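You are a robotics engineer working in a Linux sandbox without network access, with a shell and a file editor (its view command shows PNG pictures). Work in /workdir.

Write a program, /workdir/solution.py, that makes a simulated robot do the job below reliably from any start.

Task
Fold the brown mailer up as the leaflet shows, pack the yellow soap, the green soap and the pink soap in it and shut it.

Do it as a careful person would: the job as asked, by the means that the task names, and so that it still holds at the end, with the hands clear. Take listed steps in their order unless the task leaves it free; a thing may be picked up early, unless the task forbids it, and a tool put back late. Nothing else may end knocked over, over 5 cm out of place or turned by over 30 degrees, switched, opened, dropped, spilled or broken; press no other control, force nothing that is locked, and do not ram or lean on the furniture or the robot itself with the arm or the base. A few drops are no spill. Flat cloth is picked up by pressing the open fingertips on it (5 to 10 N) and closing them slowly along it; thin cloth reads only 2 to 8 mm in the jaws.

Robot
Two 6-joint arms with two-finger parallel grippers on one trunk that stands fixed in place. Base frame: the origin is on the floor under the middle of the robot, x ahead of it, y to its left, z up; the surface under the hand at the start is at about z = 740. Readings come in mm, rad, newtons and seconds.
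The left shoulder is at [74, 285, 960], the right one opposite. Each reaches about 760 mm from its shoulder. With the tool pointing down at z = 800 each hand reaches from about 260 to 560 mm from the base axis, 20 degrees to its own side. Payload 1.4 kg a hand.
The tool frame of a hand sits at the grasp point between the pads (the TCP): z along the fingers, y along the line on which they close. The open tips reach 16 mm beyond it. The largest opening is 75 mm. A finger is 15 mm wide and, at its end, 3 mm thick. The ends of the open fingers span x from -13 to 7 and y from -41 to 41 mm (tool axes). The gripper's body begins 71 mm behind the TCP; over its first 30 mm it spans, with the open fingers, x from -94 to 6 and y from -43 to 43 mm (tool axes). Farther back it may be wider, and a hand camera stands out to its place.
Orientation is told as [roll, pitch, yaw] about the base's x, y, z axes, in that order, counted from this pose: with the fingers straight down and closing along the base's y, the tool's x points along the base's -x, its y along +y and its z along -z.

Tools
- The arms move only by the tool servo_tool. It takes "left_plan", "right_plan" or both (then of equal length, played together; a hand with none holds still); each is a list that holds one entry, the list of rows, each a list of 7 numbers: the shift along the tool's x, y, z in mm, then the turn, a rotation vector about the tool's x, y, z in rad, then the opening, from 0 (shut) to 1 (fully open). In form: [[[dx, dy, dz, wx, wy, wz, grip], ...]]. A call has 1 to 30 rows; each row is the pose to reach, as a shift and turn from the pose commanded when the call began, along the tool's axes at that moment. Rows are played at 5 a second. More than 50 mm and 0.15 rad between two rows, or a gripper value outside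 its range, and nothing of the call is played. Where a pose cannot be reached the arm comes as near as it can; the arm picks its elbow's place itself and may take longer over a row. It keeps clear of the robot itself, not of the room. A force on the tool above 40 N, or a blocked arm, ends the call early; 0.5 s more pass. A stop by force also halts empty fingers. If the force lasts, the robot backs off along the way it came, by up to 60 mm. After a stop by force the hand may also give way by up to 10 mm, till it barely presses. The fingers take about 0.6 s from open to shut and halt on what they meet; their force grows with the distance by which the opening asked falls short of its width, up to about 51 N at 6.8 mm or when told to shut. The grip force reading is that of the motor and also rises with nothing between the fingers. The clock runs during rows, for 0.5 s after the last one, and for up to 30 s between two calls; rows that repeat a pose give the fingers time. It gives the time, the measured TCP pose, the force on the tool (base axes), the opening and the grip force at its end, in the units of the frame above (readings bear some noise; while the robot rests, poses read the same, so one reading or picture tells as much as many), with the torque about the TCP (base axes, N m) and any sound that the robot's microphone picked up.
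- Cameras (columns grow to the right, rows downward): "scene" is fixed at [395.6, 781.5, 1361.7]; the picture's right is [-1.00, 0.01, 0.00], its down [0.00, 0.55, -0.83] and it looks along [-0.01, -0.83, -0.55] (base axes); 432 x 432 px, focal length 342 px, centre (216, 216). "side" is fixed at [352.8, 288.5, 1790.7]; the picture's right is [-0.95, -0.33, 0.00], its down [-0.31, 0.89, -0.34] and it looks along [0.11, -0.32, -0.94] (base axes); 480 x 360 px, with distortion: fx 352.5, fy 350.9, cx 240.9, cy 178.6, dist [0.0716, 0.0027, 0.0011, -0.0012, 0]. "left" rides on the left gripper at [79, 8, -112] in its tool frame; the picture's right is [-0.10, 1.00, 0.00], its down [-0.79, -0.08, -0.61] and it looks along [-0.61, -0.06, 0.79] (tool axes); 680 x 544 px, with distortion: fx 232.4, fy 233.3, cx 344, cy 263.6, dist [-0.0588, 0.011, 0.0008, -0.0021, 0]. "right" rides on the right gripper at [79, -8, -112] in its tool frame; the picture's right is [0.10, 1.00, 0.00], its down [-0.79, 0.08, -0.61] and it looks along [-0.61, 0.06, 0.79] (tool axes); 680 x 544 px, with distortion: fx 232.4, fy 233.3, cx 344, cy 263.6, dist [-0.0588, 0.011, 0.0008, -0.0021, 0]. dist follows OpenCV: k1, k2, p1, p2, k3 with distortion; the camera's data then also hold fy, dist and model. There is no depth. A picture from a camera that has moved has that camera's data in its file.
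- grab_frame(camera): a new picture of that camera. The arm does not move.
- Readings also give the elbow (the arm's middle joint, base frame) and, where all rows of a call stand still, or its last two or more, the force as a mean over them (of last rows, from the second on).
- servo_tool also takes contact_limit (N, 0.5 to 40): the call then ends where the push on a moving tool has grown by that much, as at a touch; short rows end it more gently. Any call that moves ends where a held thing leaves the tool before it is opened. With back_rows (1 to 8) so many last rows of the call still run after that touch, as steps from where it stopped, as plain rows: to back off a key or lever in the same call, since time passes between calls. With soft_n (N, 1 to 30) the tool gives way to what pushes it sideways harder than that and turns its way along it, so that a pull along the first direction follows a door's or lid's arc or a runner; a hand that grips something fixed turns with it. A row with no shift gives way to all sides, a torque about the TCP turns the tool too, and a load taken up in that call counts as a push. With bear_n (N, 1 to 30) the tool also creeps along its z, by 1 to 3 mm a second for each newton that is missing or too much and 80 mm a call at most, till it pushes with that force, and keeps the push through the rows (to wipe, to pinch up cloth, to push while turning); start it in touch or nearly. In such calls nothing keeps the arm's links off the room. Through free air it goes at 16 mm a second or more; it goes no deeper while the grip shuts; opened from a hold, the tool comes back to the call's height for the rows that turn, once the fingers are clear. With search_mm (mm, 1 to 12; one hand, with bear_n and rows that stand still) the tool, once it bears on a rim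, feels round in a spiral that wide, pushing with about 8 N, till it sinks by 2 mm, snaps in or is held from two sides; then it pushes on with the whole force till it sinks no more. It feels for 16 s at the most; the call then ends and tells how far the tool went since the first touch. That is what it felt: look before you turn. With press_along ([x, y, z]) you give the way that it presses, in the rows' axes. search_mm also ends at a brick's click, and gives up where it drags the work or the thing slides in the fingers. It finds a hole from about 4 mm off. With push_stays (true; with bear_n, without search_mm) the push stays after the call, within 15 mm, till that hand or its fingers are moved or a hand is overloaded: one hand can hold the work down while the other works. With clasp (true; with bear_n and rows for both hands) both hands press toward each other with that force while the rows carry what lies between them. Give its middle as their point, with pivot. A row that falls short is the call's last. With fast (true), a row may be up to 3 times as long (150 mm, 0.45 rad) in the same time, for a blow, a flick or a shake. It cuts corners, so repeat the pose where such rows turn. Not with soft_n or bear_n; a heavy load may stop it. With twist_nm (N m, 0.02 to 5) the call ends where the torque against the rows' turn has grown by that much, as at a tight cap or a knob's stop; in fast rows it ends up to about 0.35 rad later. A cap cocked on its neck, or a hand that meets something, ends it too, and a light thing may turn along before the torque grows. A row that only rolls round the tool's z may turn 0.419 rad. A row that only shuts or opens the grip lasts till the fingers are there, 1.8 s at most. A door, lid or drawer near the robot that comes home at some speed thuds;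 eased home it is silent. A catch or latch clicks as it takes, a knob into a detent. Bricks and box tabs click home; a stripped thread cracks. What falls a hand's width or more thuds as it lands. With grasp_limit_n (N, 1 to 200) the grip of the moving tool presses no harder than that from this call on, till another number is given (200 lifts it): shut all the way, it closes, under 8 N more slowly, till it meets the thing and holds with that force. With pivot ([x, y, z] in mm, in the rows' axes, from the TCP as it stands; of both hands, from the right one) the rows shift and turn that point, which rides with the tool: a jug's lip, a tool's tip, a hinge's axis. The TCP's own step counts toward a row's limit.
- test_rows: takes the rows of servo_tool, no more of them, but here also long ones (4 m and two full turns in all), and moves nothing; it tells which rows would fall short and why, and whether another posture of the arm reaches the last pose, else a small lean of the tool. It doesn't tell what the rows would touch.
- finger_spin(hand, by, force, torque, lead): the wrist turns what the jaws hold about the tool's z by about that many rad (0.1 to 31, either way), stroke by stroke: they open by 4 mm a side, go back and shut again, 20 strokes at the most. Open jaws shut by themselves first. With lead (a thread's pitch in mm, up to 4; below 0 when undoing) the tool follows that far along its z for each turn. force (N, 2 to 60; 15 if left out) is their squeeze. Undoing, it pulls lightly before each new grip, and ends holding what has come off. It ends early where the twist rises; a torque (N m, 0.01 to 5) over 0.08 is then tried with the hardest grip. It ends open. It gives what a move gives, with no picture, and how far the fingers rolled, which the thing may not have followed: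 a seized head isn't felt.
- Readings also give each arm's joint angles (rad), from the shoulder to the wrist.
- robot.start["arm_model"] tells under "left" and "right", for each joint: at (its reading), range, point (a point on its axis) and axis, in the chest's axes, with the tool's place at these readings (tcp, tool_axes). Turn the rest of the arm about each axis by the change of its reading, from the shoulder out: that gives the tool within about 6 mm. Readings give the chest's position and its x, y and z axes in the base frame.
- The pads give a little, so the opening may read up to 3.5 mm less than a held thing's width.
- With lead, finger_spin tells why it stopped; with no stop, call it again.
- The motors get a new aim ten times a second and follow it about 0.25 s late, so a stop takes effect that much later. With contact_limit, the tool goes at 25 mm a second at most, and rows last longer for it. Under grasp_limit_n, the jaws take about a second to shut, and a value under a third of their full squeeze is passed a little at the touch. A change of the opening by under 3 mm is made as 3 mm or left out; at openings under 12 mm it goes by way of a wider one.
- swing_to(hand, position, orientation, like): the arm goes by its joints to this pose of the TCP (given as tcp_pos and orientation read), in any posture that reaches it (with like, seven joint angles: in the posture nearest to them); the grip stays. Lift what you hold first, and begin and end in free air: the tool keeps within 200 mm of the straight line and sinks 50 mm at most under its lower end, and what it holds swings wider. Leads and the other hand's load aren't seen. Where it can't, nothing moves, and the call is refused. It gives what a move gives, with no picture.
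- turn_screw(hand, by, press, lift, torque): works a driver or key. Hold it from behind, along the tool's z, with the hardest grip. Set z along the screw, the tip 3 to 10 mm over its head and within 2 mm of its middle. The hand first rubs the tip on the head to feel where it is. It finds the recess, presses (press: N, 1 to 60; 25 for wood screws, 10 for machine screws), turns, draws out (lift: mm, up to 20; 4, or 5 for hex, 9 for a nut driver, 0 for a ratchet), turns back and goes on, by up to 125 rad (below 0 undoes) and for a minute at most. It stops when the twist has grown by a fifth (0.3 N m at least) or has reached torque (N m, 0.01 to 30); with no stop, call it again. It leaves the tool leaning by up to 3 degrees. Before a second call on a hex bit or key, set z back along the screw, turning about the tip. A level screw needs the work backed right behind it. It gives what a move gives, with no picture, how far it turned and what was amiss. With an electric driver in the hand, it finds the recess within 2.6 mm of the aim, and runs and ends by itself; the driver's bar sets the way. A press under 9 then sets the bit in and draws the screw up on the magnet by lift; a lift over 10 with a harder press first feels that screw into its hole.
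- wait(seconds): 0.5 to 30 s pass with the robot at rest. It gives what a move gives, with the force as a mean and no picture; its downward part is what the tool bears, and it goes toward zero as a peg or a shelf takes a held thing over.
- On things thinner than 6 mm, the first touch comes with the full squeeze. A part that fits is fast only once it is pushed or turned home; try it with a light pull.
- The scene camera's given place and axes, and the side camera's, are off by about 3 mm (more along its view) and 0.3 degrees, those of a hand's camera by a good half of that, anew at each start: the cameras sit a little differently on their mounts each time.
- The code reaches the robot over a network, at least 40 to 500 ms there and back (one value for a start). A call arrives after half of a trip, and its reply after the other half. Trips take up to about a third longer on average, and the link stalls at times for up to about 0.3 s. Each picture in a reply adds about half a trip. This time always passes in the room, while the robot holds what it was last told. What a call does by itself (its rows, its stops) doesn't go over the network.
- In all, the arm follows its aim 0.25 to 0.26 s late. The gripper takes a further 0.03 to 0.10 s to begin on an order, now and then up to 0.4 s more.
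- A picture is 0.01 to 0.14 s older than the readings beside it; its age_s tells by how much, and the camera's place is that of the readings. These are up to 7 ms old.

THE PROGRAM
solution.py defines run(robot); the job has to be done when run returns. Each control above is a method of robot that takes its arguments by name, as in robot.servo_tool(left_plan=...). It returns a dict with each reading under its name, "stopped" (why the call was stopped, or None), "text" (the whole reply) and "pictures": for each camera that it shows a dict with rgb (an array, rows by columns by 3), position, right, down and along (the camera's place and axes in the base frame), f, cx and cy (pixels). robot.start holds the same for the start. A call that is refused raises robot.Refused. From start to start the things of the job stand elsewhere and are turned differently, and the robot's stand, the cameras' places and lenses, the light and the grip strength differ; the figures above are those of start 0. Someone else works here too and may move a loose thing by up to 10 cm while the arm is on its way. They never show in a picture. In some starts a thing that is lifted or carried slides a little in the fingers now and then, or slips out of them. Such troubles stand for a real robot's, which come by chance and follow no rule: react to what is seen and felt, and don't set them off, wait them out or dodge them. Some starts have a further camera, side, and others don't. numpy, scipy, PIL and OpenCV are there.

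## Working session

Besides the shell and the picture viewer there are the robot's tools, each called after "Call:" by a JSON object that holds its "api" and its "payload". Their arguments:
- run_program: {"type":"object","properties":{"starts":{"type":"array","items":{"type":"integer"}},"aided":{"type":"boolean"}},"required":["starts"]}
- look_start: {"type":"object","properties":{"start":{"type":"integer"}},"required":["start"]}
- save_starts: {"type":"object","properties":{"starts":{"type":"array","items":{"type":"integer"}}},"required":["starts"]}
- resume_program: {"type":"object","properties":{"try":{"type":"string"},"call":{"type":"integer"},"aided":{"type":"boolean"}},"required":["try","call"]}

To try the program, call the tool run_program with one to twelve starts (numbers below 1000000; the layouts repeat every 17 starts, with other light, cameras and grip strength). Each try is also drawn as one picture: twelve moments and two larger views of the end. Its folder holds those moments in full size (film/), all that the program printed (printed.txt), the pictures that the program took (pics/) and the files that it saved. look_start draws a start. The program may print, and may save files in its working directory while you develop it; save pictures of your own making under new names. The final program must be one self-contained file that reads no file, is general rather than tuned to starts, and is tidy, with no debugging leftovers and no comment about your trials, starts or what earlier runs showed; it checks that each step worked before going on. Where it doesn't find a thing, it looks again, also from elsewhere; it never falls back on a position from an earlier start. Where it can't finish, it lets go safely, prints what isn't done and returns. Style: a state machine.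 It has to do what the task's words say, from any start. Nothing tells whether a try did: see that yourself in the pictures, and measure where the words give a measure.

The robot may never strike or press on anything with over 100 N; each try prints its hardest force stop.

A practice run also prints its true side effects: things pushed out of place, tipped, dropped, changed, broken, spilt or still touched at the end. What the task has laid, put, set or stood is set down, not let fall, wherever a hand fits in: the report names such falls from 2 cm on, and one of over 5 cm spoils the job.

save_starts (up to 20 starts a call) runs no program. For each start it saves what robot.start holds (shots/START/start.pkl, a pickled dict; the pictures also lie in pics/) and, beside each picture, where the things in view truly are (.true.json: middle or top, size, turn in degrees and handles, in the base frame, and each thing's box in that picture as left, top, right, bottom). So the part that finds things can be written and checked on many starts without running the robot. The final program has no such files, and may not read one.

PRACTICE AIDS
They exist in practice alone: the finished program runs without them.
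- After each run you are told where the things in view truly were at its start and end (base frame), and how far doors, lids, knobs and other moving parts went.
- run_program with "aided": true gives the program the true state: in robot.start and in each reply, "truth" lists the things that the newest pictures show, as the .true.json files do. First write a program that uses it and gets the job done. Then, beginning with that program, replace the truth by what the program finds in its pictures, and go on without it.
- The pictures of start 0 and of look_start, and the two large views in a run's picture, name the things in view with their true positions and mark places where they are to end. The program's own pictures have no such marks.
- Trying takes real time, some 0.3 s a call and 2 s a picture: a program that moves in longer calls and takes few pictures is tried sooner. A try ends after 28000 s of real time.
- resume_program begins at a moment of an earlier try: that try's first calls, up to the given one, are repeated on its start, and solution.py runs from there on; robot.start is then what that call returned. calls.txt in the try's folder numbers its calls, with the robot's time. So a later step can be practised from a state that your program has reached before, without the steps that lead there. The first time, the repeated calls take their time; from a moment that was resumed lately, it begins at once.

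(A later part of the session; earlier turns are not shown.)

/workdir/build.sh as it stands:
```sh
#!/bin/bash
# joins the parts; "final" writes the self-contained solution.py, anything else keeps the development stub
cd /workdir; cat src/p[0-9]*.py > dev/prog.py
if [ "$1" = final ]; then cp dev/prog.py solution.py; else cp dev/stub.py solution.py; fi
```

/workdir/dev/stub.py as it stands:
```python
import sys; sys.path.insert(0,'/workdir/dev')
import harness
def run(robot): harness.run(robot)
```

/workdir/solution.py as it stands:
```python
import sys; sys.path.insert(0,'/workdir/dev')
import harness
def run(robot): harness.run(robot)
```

```bash
cd /workdir; sed -n 305,520p src/p6_job.py
```

```text
    def fold_back_ear(self, side):
        """Pries an ear up by its cut edge till it leaves room for a fingertip, and then folds it."""
        ear, length, spot = ('back_ear', side), 48.2, from_front((55, 76, HALF), 10)
        edge = EAR_X + length
        self.move(BOTH, lambda hand: [at_back_ear(edge + 8, z, 10) if hand == side else Way(shifted(spot, z=z), 0)
                                      for z in (75, 16)])
        self.look(BOTH)
        pin = self.pin(-side, spot, 16)
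        for _ in range(3):
            if self.model.angle(ear) > 9:
                self.move(side, at_back_ear(edge + 6, 2, 20), step=10)
                self.fold_flap(side, pin, ear, at_back_ear, EAR_X, length, 3.5, 20, 2)
                break
            ways = [at_back_ear(edge + 6, 3, 10), at_back_ear(edge + 6, -1.5, 10, 0, -3),
                    at_back_ear(edge, -1.5, 10, -7, -2)]
            ways += [at_back_ear(EAR_X + np.sqrt(length ** 2 - z ** 2), z - 2, 10, z / 9 - 7) for z in range(4, 37, 4)]
            self.push_flap(side, pin, ways + [at_back_ear(edge + 8, 36, 10), at_back_ear(edge + 8, 16, 15)], 7)
            self.model.expect(ear, 12, 9)
            self.look(side)
        self.rise(BOTH)

    def rise(self, sides, z=90):
        """Lifts the hands straight up till the fingertips are at least this high."""
        def ways(side):
            T = self.real(side)
            return [shifted(T, z=8), shifted(T, z=max(8, z - apply(T, TIP)[2]))]

        self.move(sides, ways)

    def raise_back_wall(self):
        """Takes the back wall by its ears, and creases it."""
        def low(angle):
            return on_back_ear(angle, angle - 2, 14, 22)

        def high(angle):
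            return on_back_ear(angle, angle - 50, 28, 16)

        self.move(BOTH, backed(low(0), 52), grip=36)
        self.look(BOTH)
        self.move(BOTH, low(0), step=15)
        self.pinch(BOTH)
        self.move(BOTH, *(shifted(low(angle), z=-1) for angle in range(5, 51, 5)), step=12)
        self.model.expect('back', 48, 9)
        self.look(BOTH, slid=6, tipped=1, free=False)
        self.check('back', 30)
        for side in BOTH:
            self.jaws(side, 24)
            self.move(side, on_back_ear(50, 25, 24, 18), high(50))
            self.pinch(side)
        self.carry_home(BOTH)
        self.move(BOTH, *(shifted(high(angle), z=-1) for angle in range(55, 98, 6)), step=12)
        self.arms.wait(10)
        self.move(BOTH, high(85), high(72), high(60), high(50), step=12)
        self.model.expect('back', 46, 10)
        self.let_go(BOTH)

    def nearer_hand(self):
        return RIGHT if self.model.place[1, 3] < 0 else LEFT

    def raise_front_wall(self):
        """One hand tips the blank by its lid, so that the other gets under the front wall; then it pins the floor."""
        side = self.nearer_hand()
        spot = tool(vec(14, 14, HALF), vec(-sin(32), sin(3), -cos(32)), vec(cos(59), -sin(59), 0), TIP)
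        pin = Way(shifted(spot, z=-1), force=-24 * EZ)

        def on_back(tip, y=0, z=0):
            point = apply(inv(self.model.place) @ self.model.frames[INDEX['lid']], (55, 160, HALF))
            return Way(from_front(apply(about(BACK_CREASE, EX, -tip), point) + (0, y, z), 15, 18), 0)

        def beside(out, z, lean, push=0):
            return at_front_wall(out, z, lean, push, grip=70)

        self.move(BOTH, lambda hand: [beside(128, 110, 10), beside(128, 18, 20)] if hand == side
                  else [on_back(0, -40, 60), on_back(0, -14, 14)])
        self.look(BOTH)
        tip = 13 if self.model.angle('front') < 15 else 0
        self.move(-side, on_back(0), on_back(tip), step=8)
        self.move(side, beside(116, 9, 24), beside(93, 7, 30), step=14)
        self.move(-side, on_back(0, -10, 10), shifted(spot, z=70), shifted(spot, z=14))
        self.move(BOTH, lambda hand: [beside(93, 7, 30, -1), beside(93, 7, 30, -3.5)] if hand == side
                  else [shifted(spot, z=4), Way(pin.pose, force=pin.force - 3.5 * EY)], step=7)
        self.model.expect('front', max(self.model.angle('front'), 24), 11)
        self.look(side, free=False)
        if self.model.angle('front') > 9:
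            self.fold_flap(side, pin, 'front', at_front_wall, WALL_Y, 64, 6, 30, 7)
        self.rise(BOTH, 110)
        for hand in BOTH:  # the floor bends the ears back a little
            self.model.expect(('front_ear', hand), -12, 8)

    def fold_front_ear(self, side):
        """One hand holds the front wall upright, and the other pushes an ear round."""
        ear, wall = ('front_ear', side), self.model.angle('front')
        self.move(-side, on_front_wall(90, 80), on_front_wall(wall, 40), grip=32)
        self.look(-side)
        self.move(-side, on_front_wall(wall), step=15)
        self.pinch(-side)
        self.move(-side, on_front_wall(91))
        self.carry_home(-side)
        self.move(-side, Way(self.held(-side), force=-10 * EZ))
        self.model.expect('front', 91, 3)
        first = min(self.model.angle(ear), 60) - 28
        self.move(side, at_front_ear(first, z=110), at_front_ear(first, z=74), grip=0)
        self.look(side, slid=5)
        self.move(side, at_front_ear(first), *(at_front_ear(a, np.interp(a, (-20, 150), (0, 4)))
                                               for a in np.linspace(first, 144, 14)), step=14)
        self.arms.wait(5)
        self.move(side, at_front_ear(125, 1), at_front_ear(95), at_front_ear(75), at_front_ear(75, z=100), step=20)
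        self.model.expect(ear, 85, 25)
        self.let_go(-side, distance=60)

    # ---- side walls

    def hold_back_wall(self, side):
        """Takes the back wall by an ear, and stands it nearly upright."""
        def grip(angle):
            return on_back_ear(angle, angle - 42, 17, 36)

        now = self.model.angle('back')
        self.move(side, *(backed(on_back_ear(now, max(lean, now - 42), 17, 36), clear)
                          for lean, clear in ((15, 60), (6, 36))), grip=34)
        self.look(side)
        now = self.model.angle('back')
        self.move(side, grip(now), step=15)
        self.pinch(side)
        self.carry_home(side)
        self.move(side, *(shifted(grip(angle), z=-1) for angle in np.linspace(now, 84, 7)), step=14)
        self.model.expect('back', 82, 6)
        self.look(side, slid=5, free=False)

    def hold_side_wall(self, side):
        self.move(side, roller((78, 110), grip=34, y=-35), roller((78, 76), grip=34, y=-22))
        self.look(side)
        self.move(side, roller((78, 30), grip=34), step=20)
        self.pinch(side)
        self.carry_home(side)

    def curled(self, side):
        return self.model.angle(('top', side)) + self.model.angle(('inner', side)) > 70

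    def roll_side_wall(self, side):
        """One hand holds the mailer; the other stands the outer wall up, and rolls the inner one over the ears."""
        first = not self.model.locked
        (self.hold_back_wall if first else self.hold_side_wall)(-side)
        (self.raise_curled_strip if self.curled(side) else self.raise_flat_strip)(side)
        self.look(side, slid=4, tipped=1)
        self.check(('outer', side), 70)
        if first:
            upright = about(BACK_CREASE, EX, np.clip(91 - self.model.angle('back'), 0, 14)) @ self.held(-side)
            self.move(-side, Way(upright, force=-8 * EZ), step=8)
            self.model.expect('back', 90, 3)
        self.move(side, roller((56, 53), 16, grip=52), roller((58, 40), 8, grip=46), roller((62, 26), 3, grip=40),
                  roller((70, 19), grip=32), roller((80, 17), grip=22), roller((87, 18), grip=14),
                  step=14, contact_limit=20, may_stop=True)
        self.expect_strip(side, 90, 72, 100, 8)
        if apply(self.real(side), TIP)[2] < 35:
            self.click_home(side)
        self.jaws(BOTH, 34, grasp_limit_n=200)
        self.move(BOTH, lambda hand: [backed(self.real(hand), 75)], step=25)
        if ('outer', side) not in self.model.locked:
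            raise Trouble('the tabs did not click')

    def raise_flat_strip(self, side):
        """The holding hand tips the mailer, so that this one gets under the side strip."""
        self.move(side, roller((250, 100), 40, 10), roller((250, 45), 40, 10))
        self.look(side, slid=5)
        self.check('back', 65)
        holding = self.held(-side)
        self.move(-side, about(FLOOR_EDGE, EY, 14) @ holding, step=12)
        self.move(side, roller((245, 22), 40, 10), roller((205, 18), 40, 10), step=20)
        self.move(-side, Way(holding, force=-8 * EZ), step=12)
        lifting = (20, 40, 15, 0), (32, 35, 22, 0), (45, 30, 28, 30), (60, 25, 28, 60)
        self.move(side, *(roller(under_strip(a, a / 5, a / 5, 40), *rest) for a, *rest in lifting), step=14)
        self.expect_strip(side, 66, 7, 6, 7)
        self.look(side, slid=5, tipped=1)
        self.check(('outer', side), 45)
        rising = ((73, 14, 16, 42), 25, 66), ((82, 18, 30, 42), 25, 66), ((88, 22, 45, 40), 27, 64)
        self.move(side, *(roller(under_strip(*strip), lean, grip=grip) for strip, lean, grip in rising), OVER_WALL,
                  step=14, contact_limit=16)
        self.expect_strip(side, 90, 60, 14, 8)

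    def raise_curled_strip(self, side):
        """A strip that was rolled before has to be pushed by its outer wall, or it would land on the ears."""
        first = min(self.model.angle(('outer', side)), 80)
        self.move(-side, Way(self.held(-side), force=-8 * EZ), step=12)
        self.move(side, behind_wall(first, 35, 70), behind_wall(first, 35, 25), grip=WIDEST)
        self.look(side, slid=5)
        self.move(side, behind_wall(first, 20), *map(behind_wall, np.linspace(first, 84, 5)), OVER_WALL,
                  step=14, contact_limit=16)
        self.model.expect(('outer', side), 86, 7)

    def click_home(self, side):
        """Pinches a rolled wall and strokes it downward, harder each time, till its tabs click."""
        for squeeze in (8, 9, 12, 14):
            if 'heard: click' not in self.arms.heard:
                self.move(side, roller((90, 22), grip=14), grip=14, hold=1, grasp_limit_n=200, may_stop=True)
                self.move(side, self.held(side), grip=0, hold=3, grasp_limit_n=squeeze)
                self.move(side, shifted(self.held(side), z=-13), step=4, hold=1, may_stop=True)
        if 'heard: click' in self.arms.heard:
            self.model.lock(side)

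    def expect_strip(self, side, outer, top, inner, sd):
        for name, angle in (('outer', outer), ('top', top), ('inner', inner)):
            self.model.expect((name, side), angle, sd)

    # ---- soaps

    def hand_for(self, soap):
        return RIGHT if soap[1, 3] < self.home[1, 3] else LEFT

    def ease_at(self, soap, lean):
        side = self.hand_for(soap)
        return min(ease(side, self.model.as_read(side, soap @ on_soap(lean, z))) for z in (0, 45))

    def crowds(self, soap, room=280):
        """Whether a soap lies where the blank or a hand will be."""
        x, y = soap[:2, 3]
```

```bash
cd /workdir; ./build.sh final; cp solution.py dev/solution_135.py; rm -rf src_135; cp -r src src_135; python3 -c "
import ast;s=open('solution.py').read();ast.parse(s);print(len(s.splitlines()),max(map(len,s.splitlines())))"; grep -nE "open\(|pickle|truth|/workdir|import os|import sys" solution.py; md5sum solution.py
```

```text
2156 120
e808a884d5362b4ae93a68e938d618ac  solution.py
```

Call:
{"api": "run_program", "payload": {"starts": [1065,1066,1067,1068,1069,1070,1071,1072,1073,1074]}}

```text
start 1065: the program ran to its end; ended at 703 s after 423 calls; force stops 0; side effects: none; picture: runs/135_start1065/film.png
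truly, at the start (base frame, mm): brown mailer middle [416.0, 53.0, 741.0], turned -83.0 degrees; yellow soap middle [408.0, 406.0, 748.0], turned -82.0 degrees; brown mailer inside top [420.0, 53.0, 743.0], turned -83.0 degrees; green soap middle [389.0, -246.0, 748.0], turned -68.0 degrees; pink soap middle [575.0, -272.0, 748.0], turned -53.0 degrees; brown mailer left front ear middle [321.0, 160.0, 741.0], turned to -0.0 degrees (shut 90.0, open 0.0); brown mailer left outer wall middle [401.0, 182.0, 741.0], turned to -0.0 degrees (shut 90.0, open 0.0); brown mailer left wall top middle [397.0, 217.0, 741.0], turned to -0.0 degrees (shut 90.0, open 0.0); brown mailer left inner wall middle [393.0, 250.0, 741.0], turned to -0.0 degrees (shut 90.0, open 0.0); brown mailer front wall middle [334.0, 43.0, 741.0], turned to 0.0 degrees (shut 90.0, open 0.0); brown mailer left back ear middle [483.0, 179.0, 741.0], turned to 0.0 degrees (shut 90.0, open 0.0); brown mailer back wall middle [498.0, 62.0, 741.0], turned to -0.0 degrees (shut 90.0, open 0.0); brown mailer right front ear middle [348.0, -73.0, 741.0], turned to -0.0 degrees (shut 90.0, open 0.0); brown mailer left lid wing middle [566.0, 181.0, 741.0], turned to 0.0 degrees (shut 90.0, open 0.0); brown mailer right outer wall middle [431.0, -76.0, 741.0], turned to -0.0 degrees (shut 90.0, open 0.0); brown mailer lid middle [579.0, 72.0, 741.0], turned to -0.0 degrees (shut 90.0, open 0.0)
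truly, at the end (base frame, mm): brown mailer middle [369.0, 15.0, 741.0], turned -91.0 degrees; brown mailer inside top [373.0, 15.0, 743.0], turned -91.0 degrees; pink soap middle [386.0, 15.0, 751.0], turned -91.0 degrees; brown mailer left wall top middle [370.0, 111.0, 805.0], turned to 79.8 degrees (shut 90.0, open 0.0); brown mailer right wall top middle [367.0, -80.0, 805.0], turned to 80.2 degrees (shut 90.0, open 0.0); brown mailer left outer wall middle [371.0, 114.0, 773.0], turned to 89.6 degrees (shut 90.0, open 0.0); brown mailer left lid wing middle [372.0, 103.0, 779.0], turned to 89.1 degrees (shut 90.0, open 0.0); brown mailer right lid wing middle [369.0, -72.0, 779.0], turned to 89.1 degrees (shut 90.0, open 0.0); brown mailer right outer wall middle [367.0, -83.0, 773.0], turned to 89.6 degrees (shut 90.0, open 0.0); brown mailer left front ear middle [341.0, 111.0, 772.0], turned to 89.5 degrees (shut 90.0, open 0.0); brown mailer left inner wall middle [370.0, 107.0, 775.0], turned to 99.5 degrees (shut 90.0, open 0.0); brown mailer right front ear middle [338.0, -79.0, 772.0], turned to 89.5 degrees (shut 90.0, open 0.0); brown mailer right inner wall middle [367.0, -76.0, 775.0], turned to 99.0 degrees (shut 90.0, open 0.0); brown mailer left back ear middle [399.0, 110.0, 771.0], turned to 89.5 degrees (shut 90.0, open 0.0); brown mailer right back ear middle [395.0, -80.0, 771.0], turned to 89.5 degrees (shut 90.0, open 0.0); brown mailer lid middle [369.0, 15.0, 802.0], turned to 91.5 degrees (shut 90.0, open 0.0)
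truly, parts that move: brown mailer left front ear turns from 90 (shut) to 0 (open) degrees: -0 at the start, -38.1 to 159.4 on the way, 89.5 at the end; brown mailer left outer wall turns from 90 (shut) to 0 (open) degrees: -0 at the start, -0 to 90.4 on the way, 89.6 at the end; brown mailer left wall top turns from 90 (shut) to 0 (open) degrees: -0 at the start, -0 to 79.9 on the way, 79.8 at the end; brown mailer left inner wall turns from 90 (shut) to 0 (open) degrees: -0 at the start, -0 to 109.3 on the way, 99.5 at the end; brown mailer front wall turns from 90 (shut) to 0 (open) degrees: 0 at the start, 0 to 149.5 on the way, 89.2 at the end; brown mailer left back ear turns from 90 (shut) to 0 (open) degrees: 0 at the start, 0 to 157.8 on the way, 89.5 at the end; brown mailer back wall turns from 90 (shut) to 0 (open) degrees: -0 at the start, -0 to 92.8 on the way, 91.2 at the end; brown mailer right front ear turns from 90 (shut) to 0 (open) degrees: -0 at the start, -38.1 to 162.4 on the way, 89.5 at the end
The mailer is folded, packed and shut.

start 1066: the program ran to its end; ended at 792 s after 417 calls; force stops 0; side effects: none; picture: runs/135_start1066/film.png
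truly, at the start (base frame, mm): brown mailer middle [425.0, 59.0, 741.0], turned -103.0 degrees; yellow soap middle [376.0, 366.0, 748.0], turned -65.0 degrees; brown mailer inside top [429.0, 58.0, 743.0], turned -103.0 degrees; green soap middle [355.0, -225.0, 748.0], turned -97.0 degrees; pink soap middle [457.0, -294.0, 748.0], turned -70.0 degrees; brown mailer right front ear middle [320.0, -38.0, 741.0], turned to -0.0 degrees (shut 90.0, open 0.0); brown mailer right inner wall middle [382.0, -135.0, 741.0], turned to -0.0 degrees (shut 90.0, open 0.0); brown mailer right wall top middle [389.0, -102.0, 741.0], turned to -0.0 degrees (shut 90.0, open 0.0); brown mailer right outer wall middle [397.0, -68.0, 741.0], turned to -0.0 degrees (shut 90.0, open 0.0); brown mailer right back ear middle [479.0, -74.0, 741.0], turned to 0.0 degrees (shut 90.0, open 0.0); brown mailer left front ear middle [372.0, 191.0, 741.0], turned to -0.0 degrees (shut 90.0, open 0.0); brown mailer front wall middle [345.0, 77.0, 741.0], turned to 0.0 degrees (shut 90.0, open 0.0); brown mailer left outer wall middle [454.0, 186.0, 741.0], turned to -0.0 degrees (shut 90.0, open 0.0); brown mailer left wall top middle [462.0, 220.0, 741.0], turned to -0.0 degrees (shut 90.0, open 0.0); brown mailer back wall middle [507.0, 40.0, 741.0], turned to -0.0 degrees (shut 90.0, open 0.0); brown mailer right lid wing middle [561.0, -85.0, 741.0], turned to 0.0 degrees (shut 90.0, open 0.0)
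truly, at the end (base frame, mm): brown mailer middle [375.0, 14.0, 741.0], turned -91.0 degrees; brown mailer inside top [379.0, 14.0, 743.0], turned -91.0 degrees; pink soap middle [393.0, 14.0, 751.0], turned -91.0 degrees; brown mailer left wall top middle [376.0, 110.0, 805.0], turned to 81.0 degrees (shut 90.0, open 0.0); brown mailer right wall top middle [374.0, -81.0, 805.0], turned to 81.6 degrees (shut 90.0, open 0.0); brown mailer left lid wing middle [378.0, 102.0, 779.0], turned to 89.1 degrees (shut 90.0, open 0.0); brown mailer left outer wall middle [376.0, 113.0, 773.0], turned to 89.6 degrees (shut 90.0, open 0.0); brown mailer left front ear middle [347.0, 110.0, 772.0], turned to 89.5 degrees (shut 90.0, open 0.0); brown mailer right lid wing middle [376.0, -73.0, 779.0], turned to 89.1 degrees (shut 90.0, open 0.0); brown mailer right outer wall middle [374.0, -84.0, 773.0], turned to 89.6 degrees (shut 90.0, open 0.0); brown mailer left inner wall middle [376.0, 106.0, 775.0], turned to 98.3 degrees (shut 90.0, open 0.0); brown mailer right front ear middle [345.0, -80.0, 772.0], turned to 89.5 degrees (shut 90.0, open 0.0); brown mailer right inner wall middle [374.0, -77.0, 775.0], turned to 97.7 degrees (shut 90.0, open 0.0); brown mailer left back ear middle [405.0, 109.0, 771.0], turned to 89.5 degrees (shut 90.0, open 0.0); brown mailer right back ear middle [402.0, -81.0, 771.0], turned to 89.5 degrees (shut 90.0, open 0.0); brown mailer lid middle [375.0, 14.0, 802.0], turned to 91.5 degrees (shut 90.0, open 0.0)
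truly, parts that move: brown mailer right front ear turns from 90 (shut) to 0 (open) degrees: -0 at the start, -27.9 to 159.6 on the way, 89.5 at the end; brown mailer right inner wall turns from 90 (shut) to 0 (open) degrees: -0 at the start, -0 to 109.9 on the way, 97.7 at the end; brown mailer right wall top turns from 90 (shut) to 0 (open) degrees: -0 at the start, -0.1 to 82.6 on the way, 81.6 at the end; brown mailer right outer wall turns from 90 (shut) to 0 (open) degrees: -0 at the start, -0 to 90.6 on the way, 89.6 at the end; brown mailer right back ear turns from 90 (shut) to 0 (open) degrees: 0 at the start, 0 to 158.5 on the way, 89.5 at the end; brown mailer left front ear turns from 90 (shut) to 0 (open) degrees: -0 at the start, -27.9 to 163.6 on the way, 89.5 at the end; brown mailer front wall turns from 90 (shut) to 0 (open) degrees: 0 at the start, 0 to 146.5 on the way, 89.2 at the end; brown mailer left outer wall turns from 90 (shut) to 0 (open) degrees: -0 at the start, -0 to 90.4 on the way, 89.6 at the end
The mailer is folded, packed and shut.

start 1067: the program ran to its end; ended at 752 s after 468 calls; force stops 0; side effects: none; picture: runs/135_start1067/film.png
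truly, at the start (base frame, mm): brown mailer middle [349.0, -48.0, 741.0], turned -104.0 degrees; yellow soap middle [343.0, 339.0, 748.0], turned -55.0 degrees; brown mailer inside top [353.0, -49.0, 743.0], turned -104.0 degrees; green soap middle [291.0, -331.0, 748.0], turned -73.0 degrees; pink soap middle [447.0, -318.0, 748.0], turned -84.0 degrees; brown mailer front wall middle [269.0, -28.0, 741.0], turned to 0.0 degrees (shut 90.0, open 0.0); brown mailer left front ear middle [298.0, 86.0, 741.0], turned to -0.0 degrees (shut 90.0, open 0.0); brown mailer left outer wall middle [381.0, 79.0, 741.0], turned to -0.0 degrees (shut 90.0, open 0.0); brown mailer left wall top middle [389.0, 112.0, 741.0], turned to -0.0 degrees (shut 90.0, open 0.0); brown mailer left inner wall middle [397.0, 145.0, 741.0], turned to -0.0 degrees (shut 90.0, open 0.0); brown mailer right front ear middle [242.0, -142.0, 741.0], turned to -0.0 degrees (shut 90.0, open 0.0); brown mailer left back ear middle [457.0, 47.0, 741.0], turned to 0.0 degrees (shut 90.0, open 0.0); brown mailer back wall middle [430.0, -68.0, 741.0], turned to -0.0 degrees (shut 90.0, open 0.0); brown mailer right wall top middle [310.0, -208.0, 741.0], turned to -0.0 degrees (shut 90.0, open 0.0); brown mailer right outer wall middle [318.0, -174.0, 741.0], turned to -0.0 degrees (shut 90.0, open 0.0); brown mailer right inner wall middle [302.0, -241.0, 741.0], turned to -0.0 degrees (shut 90.0, open 0.0)
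truly, at the end (base frame, mm): brown mailer middle [381.0, 1.0, 741.0], turned -89.0 degrees; pink soap middle [398.0, -1.0, 751.0], turned -89.0 degrees; brown mailer left wall top middle [378.0, 96.0, 805.0], turned to 81.1 degrees (shut 90.0, open 0.0); brown mailer right wall top middle [383.0, -94.0, 805.0], turned to 80.7 degrees (shut 90.0, open 0.0); brown mailer left outer wall middle [378.0, 100.0, 773.0], turned to 89.6 degrees (shut 90.0, open 0.0); brown mailer left lid wing middle [380.0, 89.0, 779.0], turned to 89.1 degrees (shut 90.0, open 0.0); brown mailer left inner wall middle [378.0, 93.0, 775.0], turned to 98.2 degrees (shut 90.0, open 0.0); brown mailer right lid wing middle [384.0, -86.0, 779.0], turned to 89.1 degrees (shut 90.0, open 0.0); brown mailer right outer wall middle [383.0, -97.0, 773.0], turned to 89.6 degrees (shut 90.0, open 0.0); brown mailer right inner wall middle [383.0, -90.0, 775.0], turned to 98.6 degrees (shut 90.0, open 0.0); brown mailer lid middle [381.0, 1.0, 802.0], turned to 91.5 degrees (shut 90.0, open 0.0); brown mailer front wall middle [329.0, 0.0, 773.0], turned to 89.2 degrees (shut 90.0, open 0.0); brown mailer tuck flap middle [332.0, 0.0, 772.0], turned to 88.1 degrees (shut 90.0, open 0.0); brown mailer back wall middle [432.0, 2.0, 773.0], turned to 91.2 degrees (shut 90.0, open 0.0); mailer leaflet middle [739.0, 44.0, 873.0], turned -99.0 degrees
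truly, parts that move: brown mailer front wall turns from 90 (shut) to 0 (open) degrees: 0 at the start, 0 to 150.8 on the way, 89.2 at the end; brown mailer left front ear turns from 90 (shut) to 0 (open) degrees: -0 at the start, -43.3 to 156 on the way, 89.5 at the end; brown mailer left outer wall turns from 90 (shut) to 0 (open) degrees: -0 at the start, -0 to 90.4 on the way, 89.6 at the end; brown mailer left wall top turns from 90 (shut) to 0 (open) degrees: -0 at the start, -0 to 81.7 on the way, 81.1 at the end; brown mailer left inner wall turns from 90 (shut) to 0 (open) degrees: -0 at the start, -0 to 110.6 on the way, 98.2 at the end; brown mailer right front ear turns from 90 (shut) to 0 (open) degrees: -0 at the start, -43.3 to 153.9 on the way, 89.5 at the end; brown mailer left back ear turns from 90 (shut) to 0 (open) degrees: 0 at the start, 0 to 158.2 on the way, 89.5 at the end; brown mailer back wall turns from 90 (shut) to 0 (open) degrees: -0 at the start, -0 to 92.8 on the way, 91.2 at the end
Trouble in PACK: the green soap is not in the fingers
Trouble in PACK: stopped in row 8 (right hand): the held thing left the tool; the commanded pose is now the measured one
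The mailer is folded, packed and shut.

start 1068: the program ran to its end; ended at 734 s after 454 calls; force stops 0; side effects: none; picture: runs/135_start1068/film.png
truly, at the start (base frame, mm): brown mailer middle [309.0, 85.0, 741.0], turned -119.0 degrees; yellow soap middle [285.0, 348.0, 748.0], turned -89.0 degrees; brown mailer inside top [313.0, 83.0, 743.0], turned -119.0 degrees; green soap middle [315.0, -334.0, 748.0], turned -58.0 degrees; pink soap middle [459.0, -285.0, 748.0], turned -89.0 degrees; brown mailer right back ear middle [324.0, -57.0, 741.0], turned to 0.0 degrees (shut 90.0, open 0.0); brown mailer front wall middle [236.0, 125.0, 741.0], turned to 0.0 degrees (shut 90.0, open 0.0); brown mailer right inner wall middle [214.0, -89.0, 741.0], turned to -0.0 degrees (shut 90.0, open 0.0); brown mailer right lid wing middle [401.0, -90.0, 741.0], turned to 0.0 degrees (shut 90.0, open 0.0); brown mailer left front ear middle [294.0, 227.0, 741.0], turned to -0.0 degrees (shut 90.0, open 0.0); brown mailer right wall top middle [230.0, -60.0, 741.0], turned to -0.0 degrees (shut 90.0, open 0.0); brown mailer left outer wall middle [371.0, 199.0, 741.0], turned to -0.0 degrees (shut 90.0, open 0.0); brown mailer right outer wall middle [247.0, -29.0, 741.0], turned to -0.0 degrees (shut 90.0, open 0.0); brown mailer left wall top middle [388.0, 230.0, 741.0], turned to -0.0 degrees (shut 90.0, open 0.0); brown mailer back wall middle [382.0, 45.0, 741.0], turned to -0.0 degrees (shut 90.0, open 0.0); brown mailer left back ear middle [437.0, 150.0, 741.0], turned to 0.0 degrees (shut 90.0, open 0.0)
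truly, at the end (base frame, mm): brown mailer middle [367.0, 9.0, 741.0], turned -89.0 degrees; brown mailer inside top [371.0, 9.0, 743.0], turned -89.0 degrees; pink soap middle [384.0, 8.0, 751.0], turned -89.0 degrees; brown mailer left wall top middle [365.0, 104.0, 805.0], turned to 80.0 degrees (shut 90.0, open 0.0); brown mailer right wall top middle [369.0, -86.0, 805.0], turned to 78.7 degrees (shut 90.0, open 0.0); brown mailer left lid wing middle [367.0, 96.0, 779.0], turned to 89.1 degrees (shut 90.0, open 0.0); brown mailer left outer wall middle [365.0, 107.0, 773.0], turned to 89.6 degrees (shut 90.0, open 0.0); brown mailer left inner wall middle [366.0, 100.0, 775.0], turned to 99.3 degrees (shut 90.0, open 0.0); brown mailer right lid wing middle [370.0, -78.0, 779.0], turned to 89.1 degrees (shut 90.0, open 0.0); brown mailer right outer wall middle [369.0, -90.0, 773.0], turned to 89.7 degrees (shut 90.0, open 0.0); brown mailer right inner wall middle [368.0, -82.0, 775.0], turned to 100.5 degrees (shut 90.0, open 0.0); brown mailer lid middle [367.0, 9.0, 802.0], turned to 91.5 degrees (shut 90.0, open 0.0); brown mailer front wall middle [315.0, 8.0, 773.0], turned to 89.2 degrees (shut 90.0, open 0.0); brown mailer tuck flap middle [318.0, 8.0, 772.0], turned to 88.1 degrees (shut 90.0, open 0.0); brown mailer back wall middle [418.0, 10.0, 773.0], turned to 91.2 degrees (shut 90.0, open 0.0)
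truly, parts that move: brown mailer right back ear turns from 90 (shut) to 0 (open) degrees: 0 at the start, 0 to 158.2 on the way, 89.5 at the end; brown mailer front wall turns from 90 (shut) to 0 (open) degrees: 0 at the start, 0 to 149.1 on the way, 89.2 at the end; brown mailer right inner wall turns from 90 (shut) to 0 (open) degrees: -0 at the start, -0 to 110.4 on the way, 100.5 at the end; brown mailer right lid wing turns from 90 (shut) to 0 (open) degrees: 0 at the start, -1.3 to 119.6 on the way, 89.1 at the end; brown mailer left front ear turns from 90 (shut) to 0 (open) degrees: -0 at the start, -36.9 to 157.8 on the way, 89.5 at the end; brown mailer right wall top turns from 90 (shut) to 0 (open) degrees: -0 at the start, -0 to 80.2 on the way, 78.7 at the end; brown mailer left outer wall turns from 90 (shut) to 0 (open) degrees: -0 at the start, -0 to 90.4 on the way, 89.6 at the end; brown mailer right outer wall turns from 90 (shut) to 0 (open) degrees: -0 at the start, -0 to 90.4 on the way, 89.7 at the end
The mailer is folded, packed and shut.

start 1069: the program ran to its end; ended at 688 s after 414 calls; force stops 0; side effects: none; picture: runs/135_start1069/film.png
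truly, at the start (base frame, mm): brown mailer middle [445.0, 104.0, 741.0], turned -92.0 degrees; yellow soap middle [416.0, 378.0, 748.0], turned -80.0 degrees; brown mailer inside top [449.0, 104.0, 743.0], turned -92.0 degrees; green soap middle [445.0, -236.0, 748.0], turned -109.0 degrees; pink soap middle [555.0, -274.0, 748.0], turned -88.0 degrees; brown mailer front wall middle [362.0, 107.0, 741.0], turned to 0.0 degrees (shut 90.0, open 0.0); brown mailer right front ear middle [359.0, -11.0, 741.0], turned to -0.0 degrees (shut 90.0, open 0.0); brown mailer right inner wall middle [438.0, -94.0, 741.0], turned to -0.0 degrees (shut 90.0, open 0.0); brown mailer left front ear middle [367.0, 224.0, 741.0], turned to -0.0 degrees (shut 90.0, open 0.0); brown mailer right wall top middle [439.0, -61.0, 741.0], turned to -0.0 degrees (shut 90.0, open 0.0); brown mailer right outer wall middle [440.0, -26.0, 741.0], turned to -0.0 degrees (shut 90.0, open 0.0); brown mailer left outer wall middle [449.0, 234.0, 741.0], turned to -0.0 degrees (shut 90.0, open 0.0); brown mailer left wall top middle [450.0, 269.0, 741.0], turned to -0.0 degrees (shut 90.0, open 0.0); brown mailer right back ear middle [522.0, -16.0, 741.0], turned to 0.0 degrees (shut 90.0, open 0.0); brown mailer back wall middle [528.0, 102.0, 741.0], turned to -0.0 degrees (shut 90.0, open 0.0); brown mailer left inner wall middle [451.0, 303.0, 741.0], turned to -0.0 degrees (shut 90.0, open 0.0)
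truly, at the end (base frame, mm): brown mailer middle [389.0, 17.0, 741.0], turned -91.0 degrees; yellow soap middle [408.0, 69.0, 751.0], turned -91.0 degrees; brown mailer inside top [393.0, 16.0, 743.0], turned -91.0 degrees; green soap middle [405.0, -39.0, 751.0], turned -91.0 degrees; pink soap middle [407.0, 17.0, 751.0], turned -92.0 degrees; brown mailer left wall top middle [392.0, 112.0, 805.0], turned to 79.9 degrees (shut 90.0, open 0.0); brown mailer right wall top middle [387.0, -79.0, 805.0], turned to 80.9 degrees (shut 90.0, open 0.0); brown mailer left lid wing middle [393.0, 104.0, 779.0], turned to 89.1 degrees (shut 90.0, open 0.0); brown mailer left front ear middle [362.0, 112.0, 772.0], turned to 89.5 degrees (shut 90.0, open 0.0); brown mailer left outer wall middle [392.0, 115.0, 773.0], turned to 89.6 degrees (shut 90.0, open 0.0); brown mailer left inner wall middle [391.0, 108.0, 775.0], turned to 99.3 degrees (shut 90.0, open 0.0); brown mailer right lid wing middle [388.0, -71.0, 779.0], turned to 89.1 degrees (shut 90.0, open 0.0); brown mailer right outer wall middle [387.0, -82.0, 773.0], turned to 89.6 degrees (shut 90.0, open 0.0); brown mailer right inner wall middle [387.0, -75.0, 775.0], turned to 98.4 degrees (shut 90.0, open 0.0); brown mailer right front ear middle [357.0, -78.0, 772.0], turned to 89.5 degrees (shut 90.0, open 0.0); brown mailer left back ear middle [420.0, 111.0, 771.0], turned to 89.5 degrees (shut 90.0, open 0.0)
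truly, parts that move: brown mailer front wall turns from 90 (shut) to 0 (open) degrees: 0 at the start, 0 to 149.7 on the way, 89.2 at the end; brown mailer right front ear turns from 90 (shut) to 0 (open) degrees: -0 at the start, -38.8 to 155.9 on the way, 89.5 at the end; brown mailer right inner wall turns from 90 (shut) to 0 (open) degrees: -0 at the start, -0 to 110.3 on the way, 98.4 at the end; brown mailer left front ear turns from 90 (shut) to 0 (open) degrees: -0 at the start, -38.8 to 160.1 on the way, 89.5 at the end; brown mailer right wall top turns from 90 (shut) to 0 (open) degrees: -0 at the start, -0.1 to 82.2 on the way, 80.9 at the end; brown mailer right outer wall turns from 90 (shut) to 0 (open) degrees: -0 at the start, -0 to 90.4 on the way, 89.6 at the end; brown mailer left outer wall turns from 90 (shut) to 0 (open) degrees: -0 at the start, -0 to 90.4 on the way, 89.6 at the end; brown mailer left wall top turns from 90 (shut) to 0 (open) degrees: -0 at the start, -0 to 82.5 on the way, 79.9 at the end
The mailer is folded, packed and shut.

start 1070: the program ran to its end; ended at 700 s after 416 calls; force stops 0; side effects: none; picture: runs/135_start1070/film.png
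truly, at the start (base frame, mm): brown mailer middle [359.0, -43.0, 741.0], turned -123.0 degrees; yellow soap middle [337.0, 229.0, 748.0], turned -89.0 degrees; brown mailer inside top [362.0, -46.0, 743.0], turned -123.0 degrees; green soap middle [363.0, -437.0, 748.0], turned -65.0 degrees; pink soap middle [514.0, -383.0, 748.0], turned -60.0 degrees; brown mailer front wall middle [290.0, 2.0, 741.0], turned to 0.0 degrees (shut 90.0, open 0.0); brown mailer right front ear middle [226.0, -97.0, 741.0], turned to -0.0 degrees (shut 90.0, open 0.0); brown mailer left front ear middle [355.0, 100.0, 741.0], turned to -0.0 degrees (shut 90.0, open 0.0); brown mailer right outer wall middle [288.0, -152.0, 741.0], turned to -0.0 degrees (shut 90.0, open 0.0); brown mailer right lid wing middle [436.0, -226.0, 741.0], turned to 0.0 degrees (shut 90.0, open 0.0); brown mailer right back ear middle [363.0, -186.0, 741.0], turned to 0.0 degrees (shut 90.0, open 0.0); brown mailer right inner wall middle [250.0, -210.0, 741.0], turned to -0.0 degrees (shut 90.0, open 0.0); brown mailer right wall top middle [268.0, -181.0, 741.0], turned to -0.0 degrees (shut 90.0, open 0.0); brown mailer back wall middle [428.0, -89.0, 741.0], turned to -0.0 degrees (shut 90.0, open 0.0); brown mailer left outer wall middle [430.0, 65.0, 741.0], turned to -0.0 degrees (shut 90.0, open 0.0); brown mailer left wall top middle [449.0, 94.0, 741.0], turned to -0.0 degrees (shut 90.0, open 0.0)
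truly, at the end (base frame, mm): brown mailer middle [375.0, -28.0, 741.0], turned -87.0 degrees; yellow soap middle [389.0, 27.0, 751.0], turned -87.0 degrees; brown mailer inside top [379.0, -28.0, 743.0], turned -87.0 degrees; green soap middle [395.0, -84.0, 751.0], turned -87.0 degrees; pink soap middle [392.0, -29.0, 751.0], turned -87.0 degrees; brown mailer left wall top middle [370.0, 67.0, 805.0], turned to 79.8 degrees (shut 90.0, open 0.0); brown mailer right wall top middle [380.0, -123.0, 805.0], turned to 82.8 degrees (shut 90.0, open 0.0); brown mailer left lid wing middle [372.0, 59.0, 779.0], turned to 89.1 degrees (shut 90.0, open 0.0); brown mailer left outer wall middle [369.0, 70.0, 773.0], turned to 89.6 degrees (shut 90.0, open 0.0); brown mailer left inner wall middle [370.0, 63.0, 775.0], turned to 99.5 degrees (shut 90.0, open 0.0); brown mailer left front ear middle [340.0, 65.0, 772.0], turned to 89.5 degrees (shut 90.0, open 0.0); brown mailer right front ear middle [351.0, -125.0, 772.0], turned to 89.5 degrees (shut 90.0, open 0.0); brown mailer right lid wing middle [381.0, -115.0, 779.0], turned to 89.1 degrees (shut 90.0, open 0.0); brown mailer right outer wall middle [380.0, -126.0, 773.0], turned to 89.6 degrees (shut 90.0, open 0.0); brown mailer right inner wall middle [380.0, -119.0, 775.0], turned to 96.5 degrees (shut 90.0, open 0.0); brown mailer left back ear middle [398.0, 68.0, 771.0], turned to 89.5 degrees (shut 90.0, open 0.0)
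truly, parts that move: brown mailer front wall turns from 90 (shut) to 0 (open) degrees: 0 at the start, 0 to 149 on the way, 89.2 at the end; brown mailer right front ear turns from 90 (shut) to 0 (open) degrees: -0 at the start, -36.2 to 158.4 on the way, 89.5 at the end; brown mailer left front ear turns from 90 (shut) to 0 (open) degrees: -0 at the start, -36.2 to 159.7 on the way, 89.5 at the end; brown mailer right outer wall turns from 90 (shut) to 0 (open) degrees: -0 at the start, -0 to 90.4 on the way, 89.6 at the end; brown mailer right lid wing turns from 90 (shut) to 0 (open) degrees: 0 at the start, -0.5 to 118.4 on the way, 89.1 at the end; brown mailer right back ear turns from 90 (shut) to 0 (open) degrees: 0 at the start, 0 to 159.3 on the way, 89.5 at the end; brown mailer right inner wall turns from 90 (shut) to 0 (open) degrees: -0 at the start, -0 to 108.6 on the way, 96.5 at the end; brown mailer right wall top turns from 90 (shut) to 0 (open) degrees: -0 at the start, -0 to 83.9 on the way, 82.8 at the end
The mailer is folded, packed and shut.

start 1071: the program ran to its end; ended at 792 s after 388 calls; force stops 0; side effects: none; picture: runs/135_start1071/film.png
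truly, at the start (base frame, mm): brown mailer middle [371.0, -9.0, 741.0], turned -105.0 degrees; yellow soap middle [337.0, 270.0, 748.0], turned -115.0 degrees; brown mailer inside top [375.0, -10.0, 743.0], turned -105.0 degrees; green soap middle [333.0, -352.0, 748.0], turned -125.0 degrees; pink soap middle [510.0, -338.0, 748.0], turned -106.0 degrees; brown mailer front wall middle [291.0, 12.0, 741.0], turned to 0.0 degrees (shut 90.0, open 0.0); brown mailer left front ear middle [322.0, 126.0, 741.0], turned to -0.0 degrees (shut 90.0, open 0.0); brown mailer right inner wall middle [320.0, -201.0, 741.0], turned to -0.0 degrees (shut 90.0, open 0.0); brown mailer left outer wall middle [404.0, 117.0, 741.0], turned to -0.0 degrees (shut 90.0, open 0.0); brown mailer right wall top middle [329.0, -168.0, 741.0], turned to -0.0 degrees (shut 90.0, open 0.0); brown mailer right front ear middle [262.0, -102.0, 741.0], turned to -0.0 degrees (shut 90.0, open 0.0); brown mailer right outer wall middle [338.0, -134.0, 741.0], turned to -0.0 degrees (shut 90.0, open 0.0); brown mailer left wall top middle [413.0, 151.0, 741.0], turned to -0.0 degrees (shut 90.0, open 0.0); brown mailer right back ear middle [420.0, -143.0, 741.0], turned to 0.0 degrees (shut 90.0, open 0.0); brown mailer left inner wall middle [422.0, 183.0, 741.0], turned to -0.0 degrees (shut 90.0, open 0.0); brown mailer back wall middle [452.0, -30.0, 741.0], turned to -0.0 degrees (shut 90.0, open 0.0)
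truly, at the end (base frame, mm): brown mailer middle [387.0, -29.0, 741.0], turned -86.0 degrees; yellow soap middle [401.0, 26.0, 751.0], turned -86.0 degrees; brown mailer inside top [391.0, -29.0, 743.0], turned -86.0 degrees; green soap middle [408.0, -84.0, 751.0], turned -86.0 degrees; pink soap middle [405.0, -31.0, 751.0], turned -86.0 degrees; brown mailer left wall top middle [380.0, 66.0, 805.0], turned to 80.9 degrees (shut 90.0, open 0.0); brown mailer right wall top middle [394.0, -124.0, 805.0], turned to 81.3 degrees (shut 90.0, open 0.0); brown mailer left lid wing middle [382.0, 58.0, 779.0], turned to 89.1 degrees (shut 90.0, open 0.0); brown mailer left outer wall middle [380.0, 69.0, 773.0], turned to 89.6 degrees (shut 90.0, open 0.0); brown mailer left inner wall middle [381.0, 62.0, 775.0], turned to 98.3 degrees (shut 90.0, open 0.0); brown mailer left front ear middle [351.0, 64.0, 772.0], turned to 89.5 degrees (shut 90.0, open 0.0); brown mailer right front ear middle [365.0, -126.0, 772.0], turned to 89.5 degrees (shut 90.0, open 0.0); brown mailer right lid wing middle [395.0, -116.0, 779.0], turned to 89.1 degrees (shut 90.0, open 0.0); brown mailer right outer wall middle [394.0, -128.0, 773.0], turned to 89.6 degrees (shut 90.0, open 0.0); brown mailer right inner wall middle [393.0, -120.0, 775.0], turned to 97.9 degrees (shut 90.0, open 0.0); brown mailer left back ear middle [408.0, 68.0, 771.0], turned to 89.5 degrees (shut 90.0, open 0.0)
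truly, parts that move: brown mailer front wall turns from 90 (shut) to 0 (open) degrees: 0 at the start, 0 to 148.8 on the way, 89.2 at the end; brown mailer left front ear turns from 90 (shut) to 0 (open) degrees: -0 at the start, -35.5 to 157.7 on the way, 89.5 at the end; brown mailer right inner wall turns from 90 (shut) to 0 (open) degrees: -0 at the start, -0 to 112.3 on the way, 97.9 at the end; brown mailer left outer wall turns from 90 (shut) to 0 (open) degrees: -0 at the start, -0 to 90.5 on the way, 89.6 at the end; brown mailer right wall top turns from 90 (shut) to 0 (open) degrees: -0 at the start, -0 to 81.3 on the way, 81.3 at the end; brown mailer right front ear turns from 90 (shut) to 0 (open) degrees: -0 at the start, -35.5 to 159.9 on the way, 89.5 at the end; brown mailer right outer wall turns from 90 (shut) to 0 (open) degrees: -0 at the start, -0 to 90.4 on the way, 89.6 at the end; brown mailer left wall top turns from 90 (shut) to 0 (open) degrees: -0 at the start, -0 to 81.7 on the way, 80.9 at the end
The mailer is folded, packed and shut.

start 1072: the program ran to its end; ended at 886 s after 463 calls; force stops 0; side effects: none; picture: runs/135_start1072/film.png
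truly, at the start (base frame, mm): brown mailer middle [419.0, 148.0, 741.0], turned -117.0 degrees; yellow soap middle [396.0, 376.0, 748.0], turned -61.0 degrees; brown mailer inside top [422.0, 146.0, 743.0], turned -117.0 degrees; green soap middle [367.0, -260.0, 748.0], turned -99.0 degrees; pink soap middle [479.0, -274.0, 748.0], turned -76.0 degrees; brown mailer front wall middle [345.0, 185.0, 741.0], turned to 0.0 degrees (shut 90.0, open 0.0); brown mailer right front ear middle [293.0, 79.0, 741.0], turned to -0.0 degrees (shut 90.0, open 0.0); brown mailer left front ear middle [398.0, 289.0, 741.0], turned to -0.0 degrees (shut 90.0, open 0.0); brown mailer right outer wall middle [360.0, 32.0, 741.0], turned to -0.0 degrees (shut 90.0, open 0.0); brown mailer back wall middle [493.0, 111.0, 741.0], turned to -0.0 degrees (shut 90.0, open 0.0); brown mailer left outer wall middle [477.0, 264.0, 741.0], turned to -0.0 degrees (shut 90.0, open 0.0); brown mailer right wall top middle [345.0, 0.0, 741.0], turned to -0.0 degrees (shut 90.0, open 0.0); brown mailer right back ear middle [439.0, 6.0, 741.0], turned to 0.0 degrees (shut 90.0, open 0.0); brown mailer left wall top middle [492.0, 295.0, 741.0], turned to -0.0 degrees (shut 90.0, open 0.0); brown mailer right inner wall middle [330.0, -30.0, 741.0], turned to -0.0 degrees (shut 90.0, open 0.0); brown mailer left back ear middle [544.0, 217.0, 741.0], turned to 0.0 degrees (shut 90.0, open 0.0)
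truly, at the end (base frame, mm): brown mailer middle [375.0, 12.0, 741.0], turned -86.0 degrees; yellow soap middle [381.0, 69.0, 751.0], turned -86.0 degrees; brown mailer inside top [379.0, 12.0, 743.0], turned -86.0 degrees; green soap middle [388.0, -43.0, 751.0], turned -83.0 degrees; pink soap middle [384.0, 13.0, 751.0], turned -84.0 degrees; brown mailer left wall top middle [368.0, 107.0, 805.0], turned to 84.7 degrees (shut 90.0, open 0.0); brown mailer right wall top middle [382.0, -83.0, 805.0], turned to 79.5 degrees (shut 90.0, open 0.0); brown mailer left lid wing middle [370.0, 99.0, 779.0], turned to 89.1 degrees (shut 90.0, open 0.0); brown mailer left outer wall middle [368.0, 110.0, 773.0], turned to 89.6 degrees (shut 90.0, open 0.0); brown mailer left inner wall middle [368.0, 103.0, 774.0], turned to 94.7 degrees (shut 90.0, open 0.0); brown mailer left front ear middle [339.0, 105.0, 772.0], turned to 89.4 degrees (shut 90.0, open 0.0); brown mailer right front ear middle [353.0, -85.0, 772.0], turned to 89.5 degrees (shut 90.0, open 0.0); brown mailer right lid wing middle [383.0, -75.0, 779.0], turned to 89.1 degrees (shut 90.0, open 0.0); brown mailer right outer wall middle [382.0, -86.0, 773.0], turned to 89.7 degrees (shut 90.0, open 0.0); brown mailer right inner wall middle [382.0, -79.0, 775.0], turned to 99.8 degrees (shut 90.0, open 0.0); brown mailer left back ear middle [396.0, 109.0, 771.0], turned to 89.5 degrees (shut 90.0, open 0.0)
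truly, parts that move: brown mailer front wall turns from 90 (shut) to 0 (open) degrees: 0 at the start, 0 to 150.9 on the way, 89.2 at the end; brown mailer right front ear turns from 90 (shut) to 0 (open) degrees: -0 at the start, -43.8 to 159.2 on the way, 89.5 at the end; brown mailer left front ear turns from 90 (shut) to 0 (open) degrees: -0 at the start, -43.8 to 158 on the way, 89.4 at the end; brown mailer right outer wall turns from 90 (shut) to 0 (open) degrees: -0 at the start, -0 to 90.5 on the way, 89.7 at the end; brown mailer back wall turns from 90 (shut) to 0 (open) degrees: -0 at the start, -0 to 91.2 on the way, 91.2 at the end; brown mailer left outer wall turns from 90 (shut) to 0 (open) degrees: -0 at the start, -0 to 90.4 on the way, 89.6 at the end; brown mailer right wall top turns from 90 (shut) to 0 (open) degrees: -0 at the start, -0 to 80.7 on the way, 79.5 at the end; brown mailer right back ear turns from 90 (shut) to 0 (open) degrees: 0 at the start, 0 to 157.9 on the way, 89.5 at the end
Trouble in PACK: stopped in row 6 (left hand): the held thing left the tool; the commanded pose is now the measured one
The mailer is folded, packed and shut.

start 1073: the program ran to its end; ended at 810 s after 432 calls; force stops 0; side effects: none; picture: runs/135_start1073/film.png
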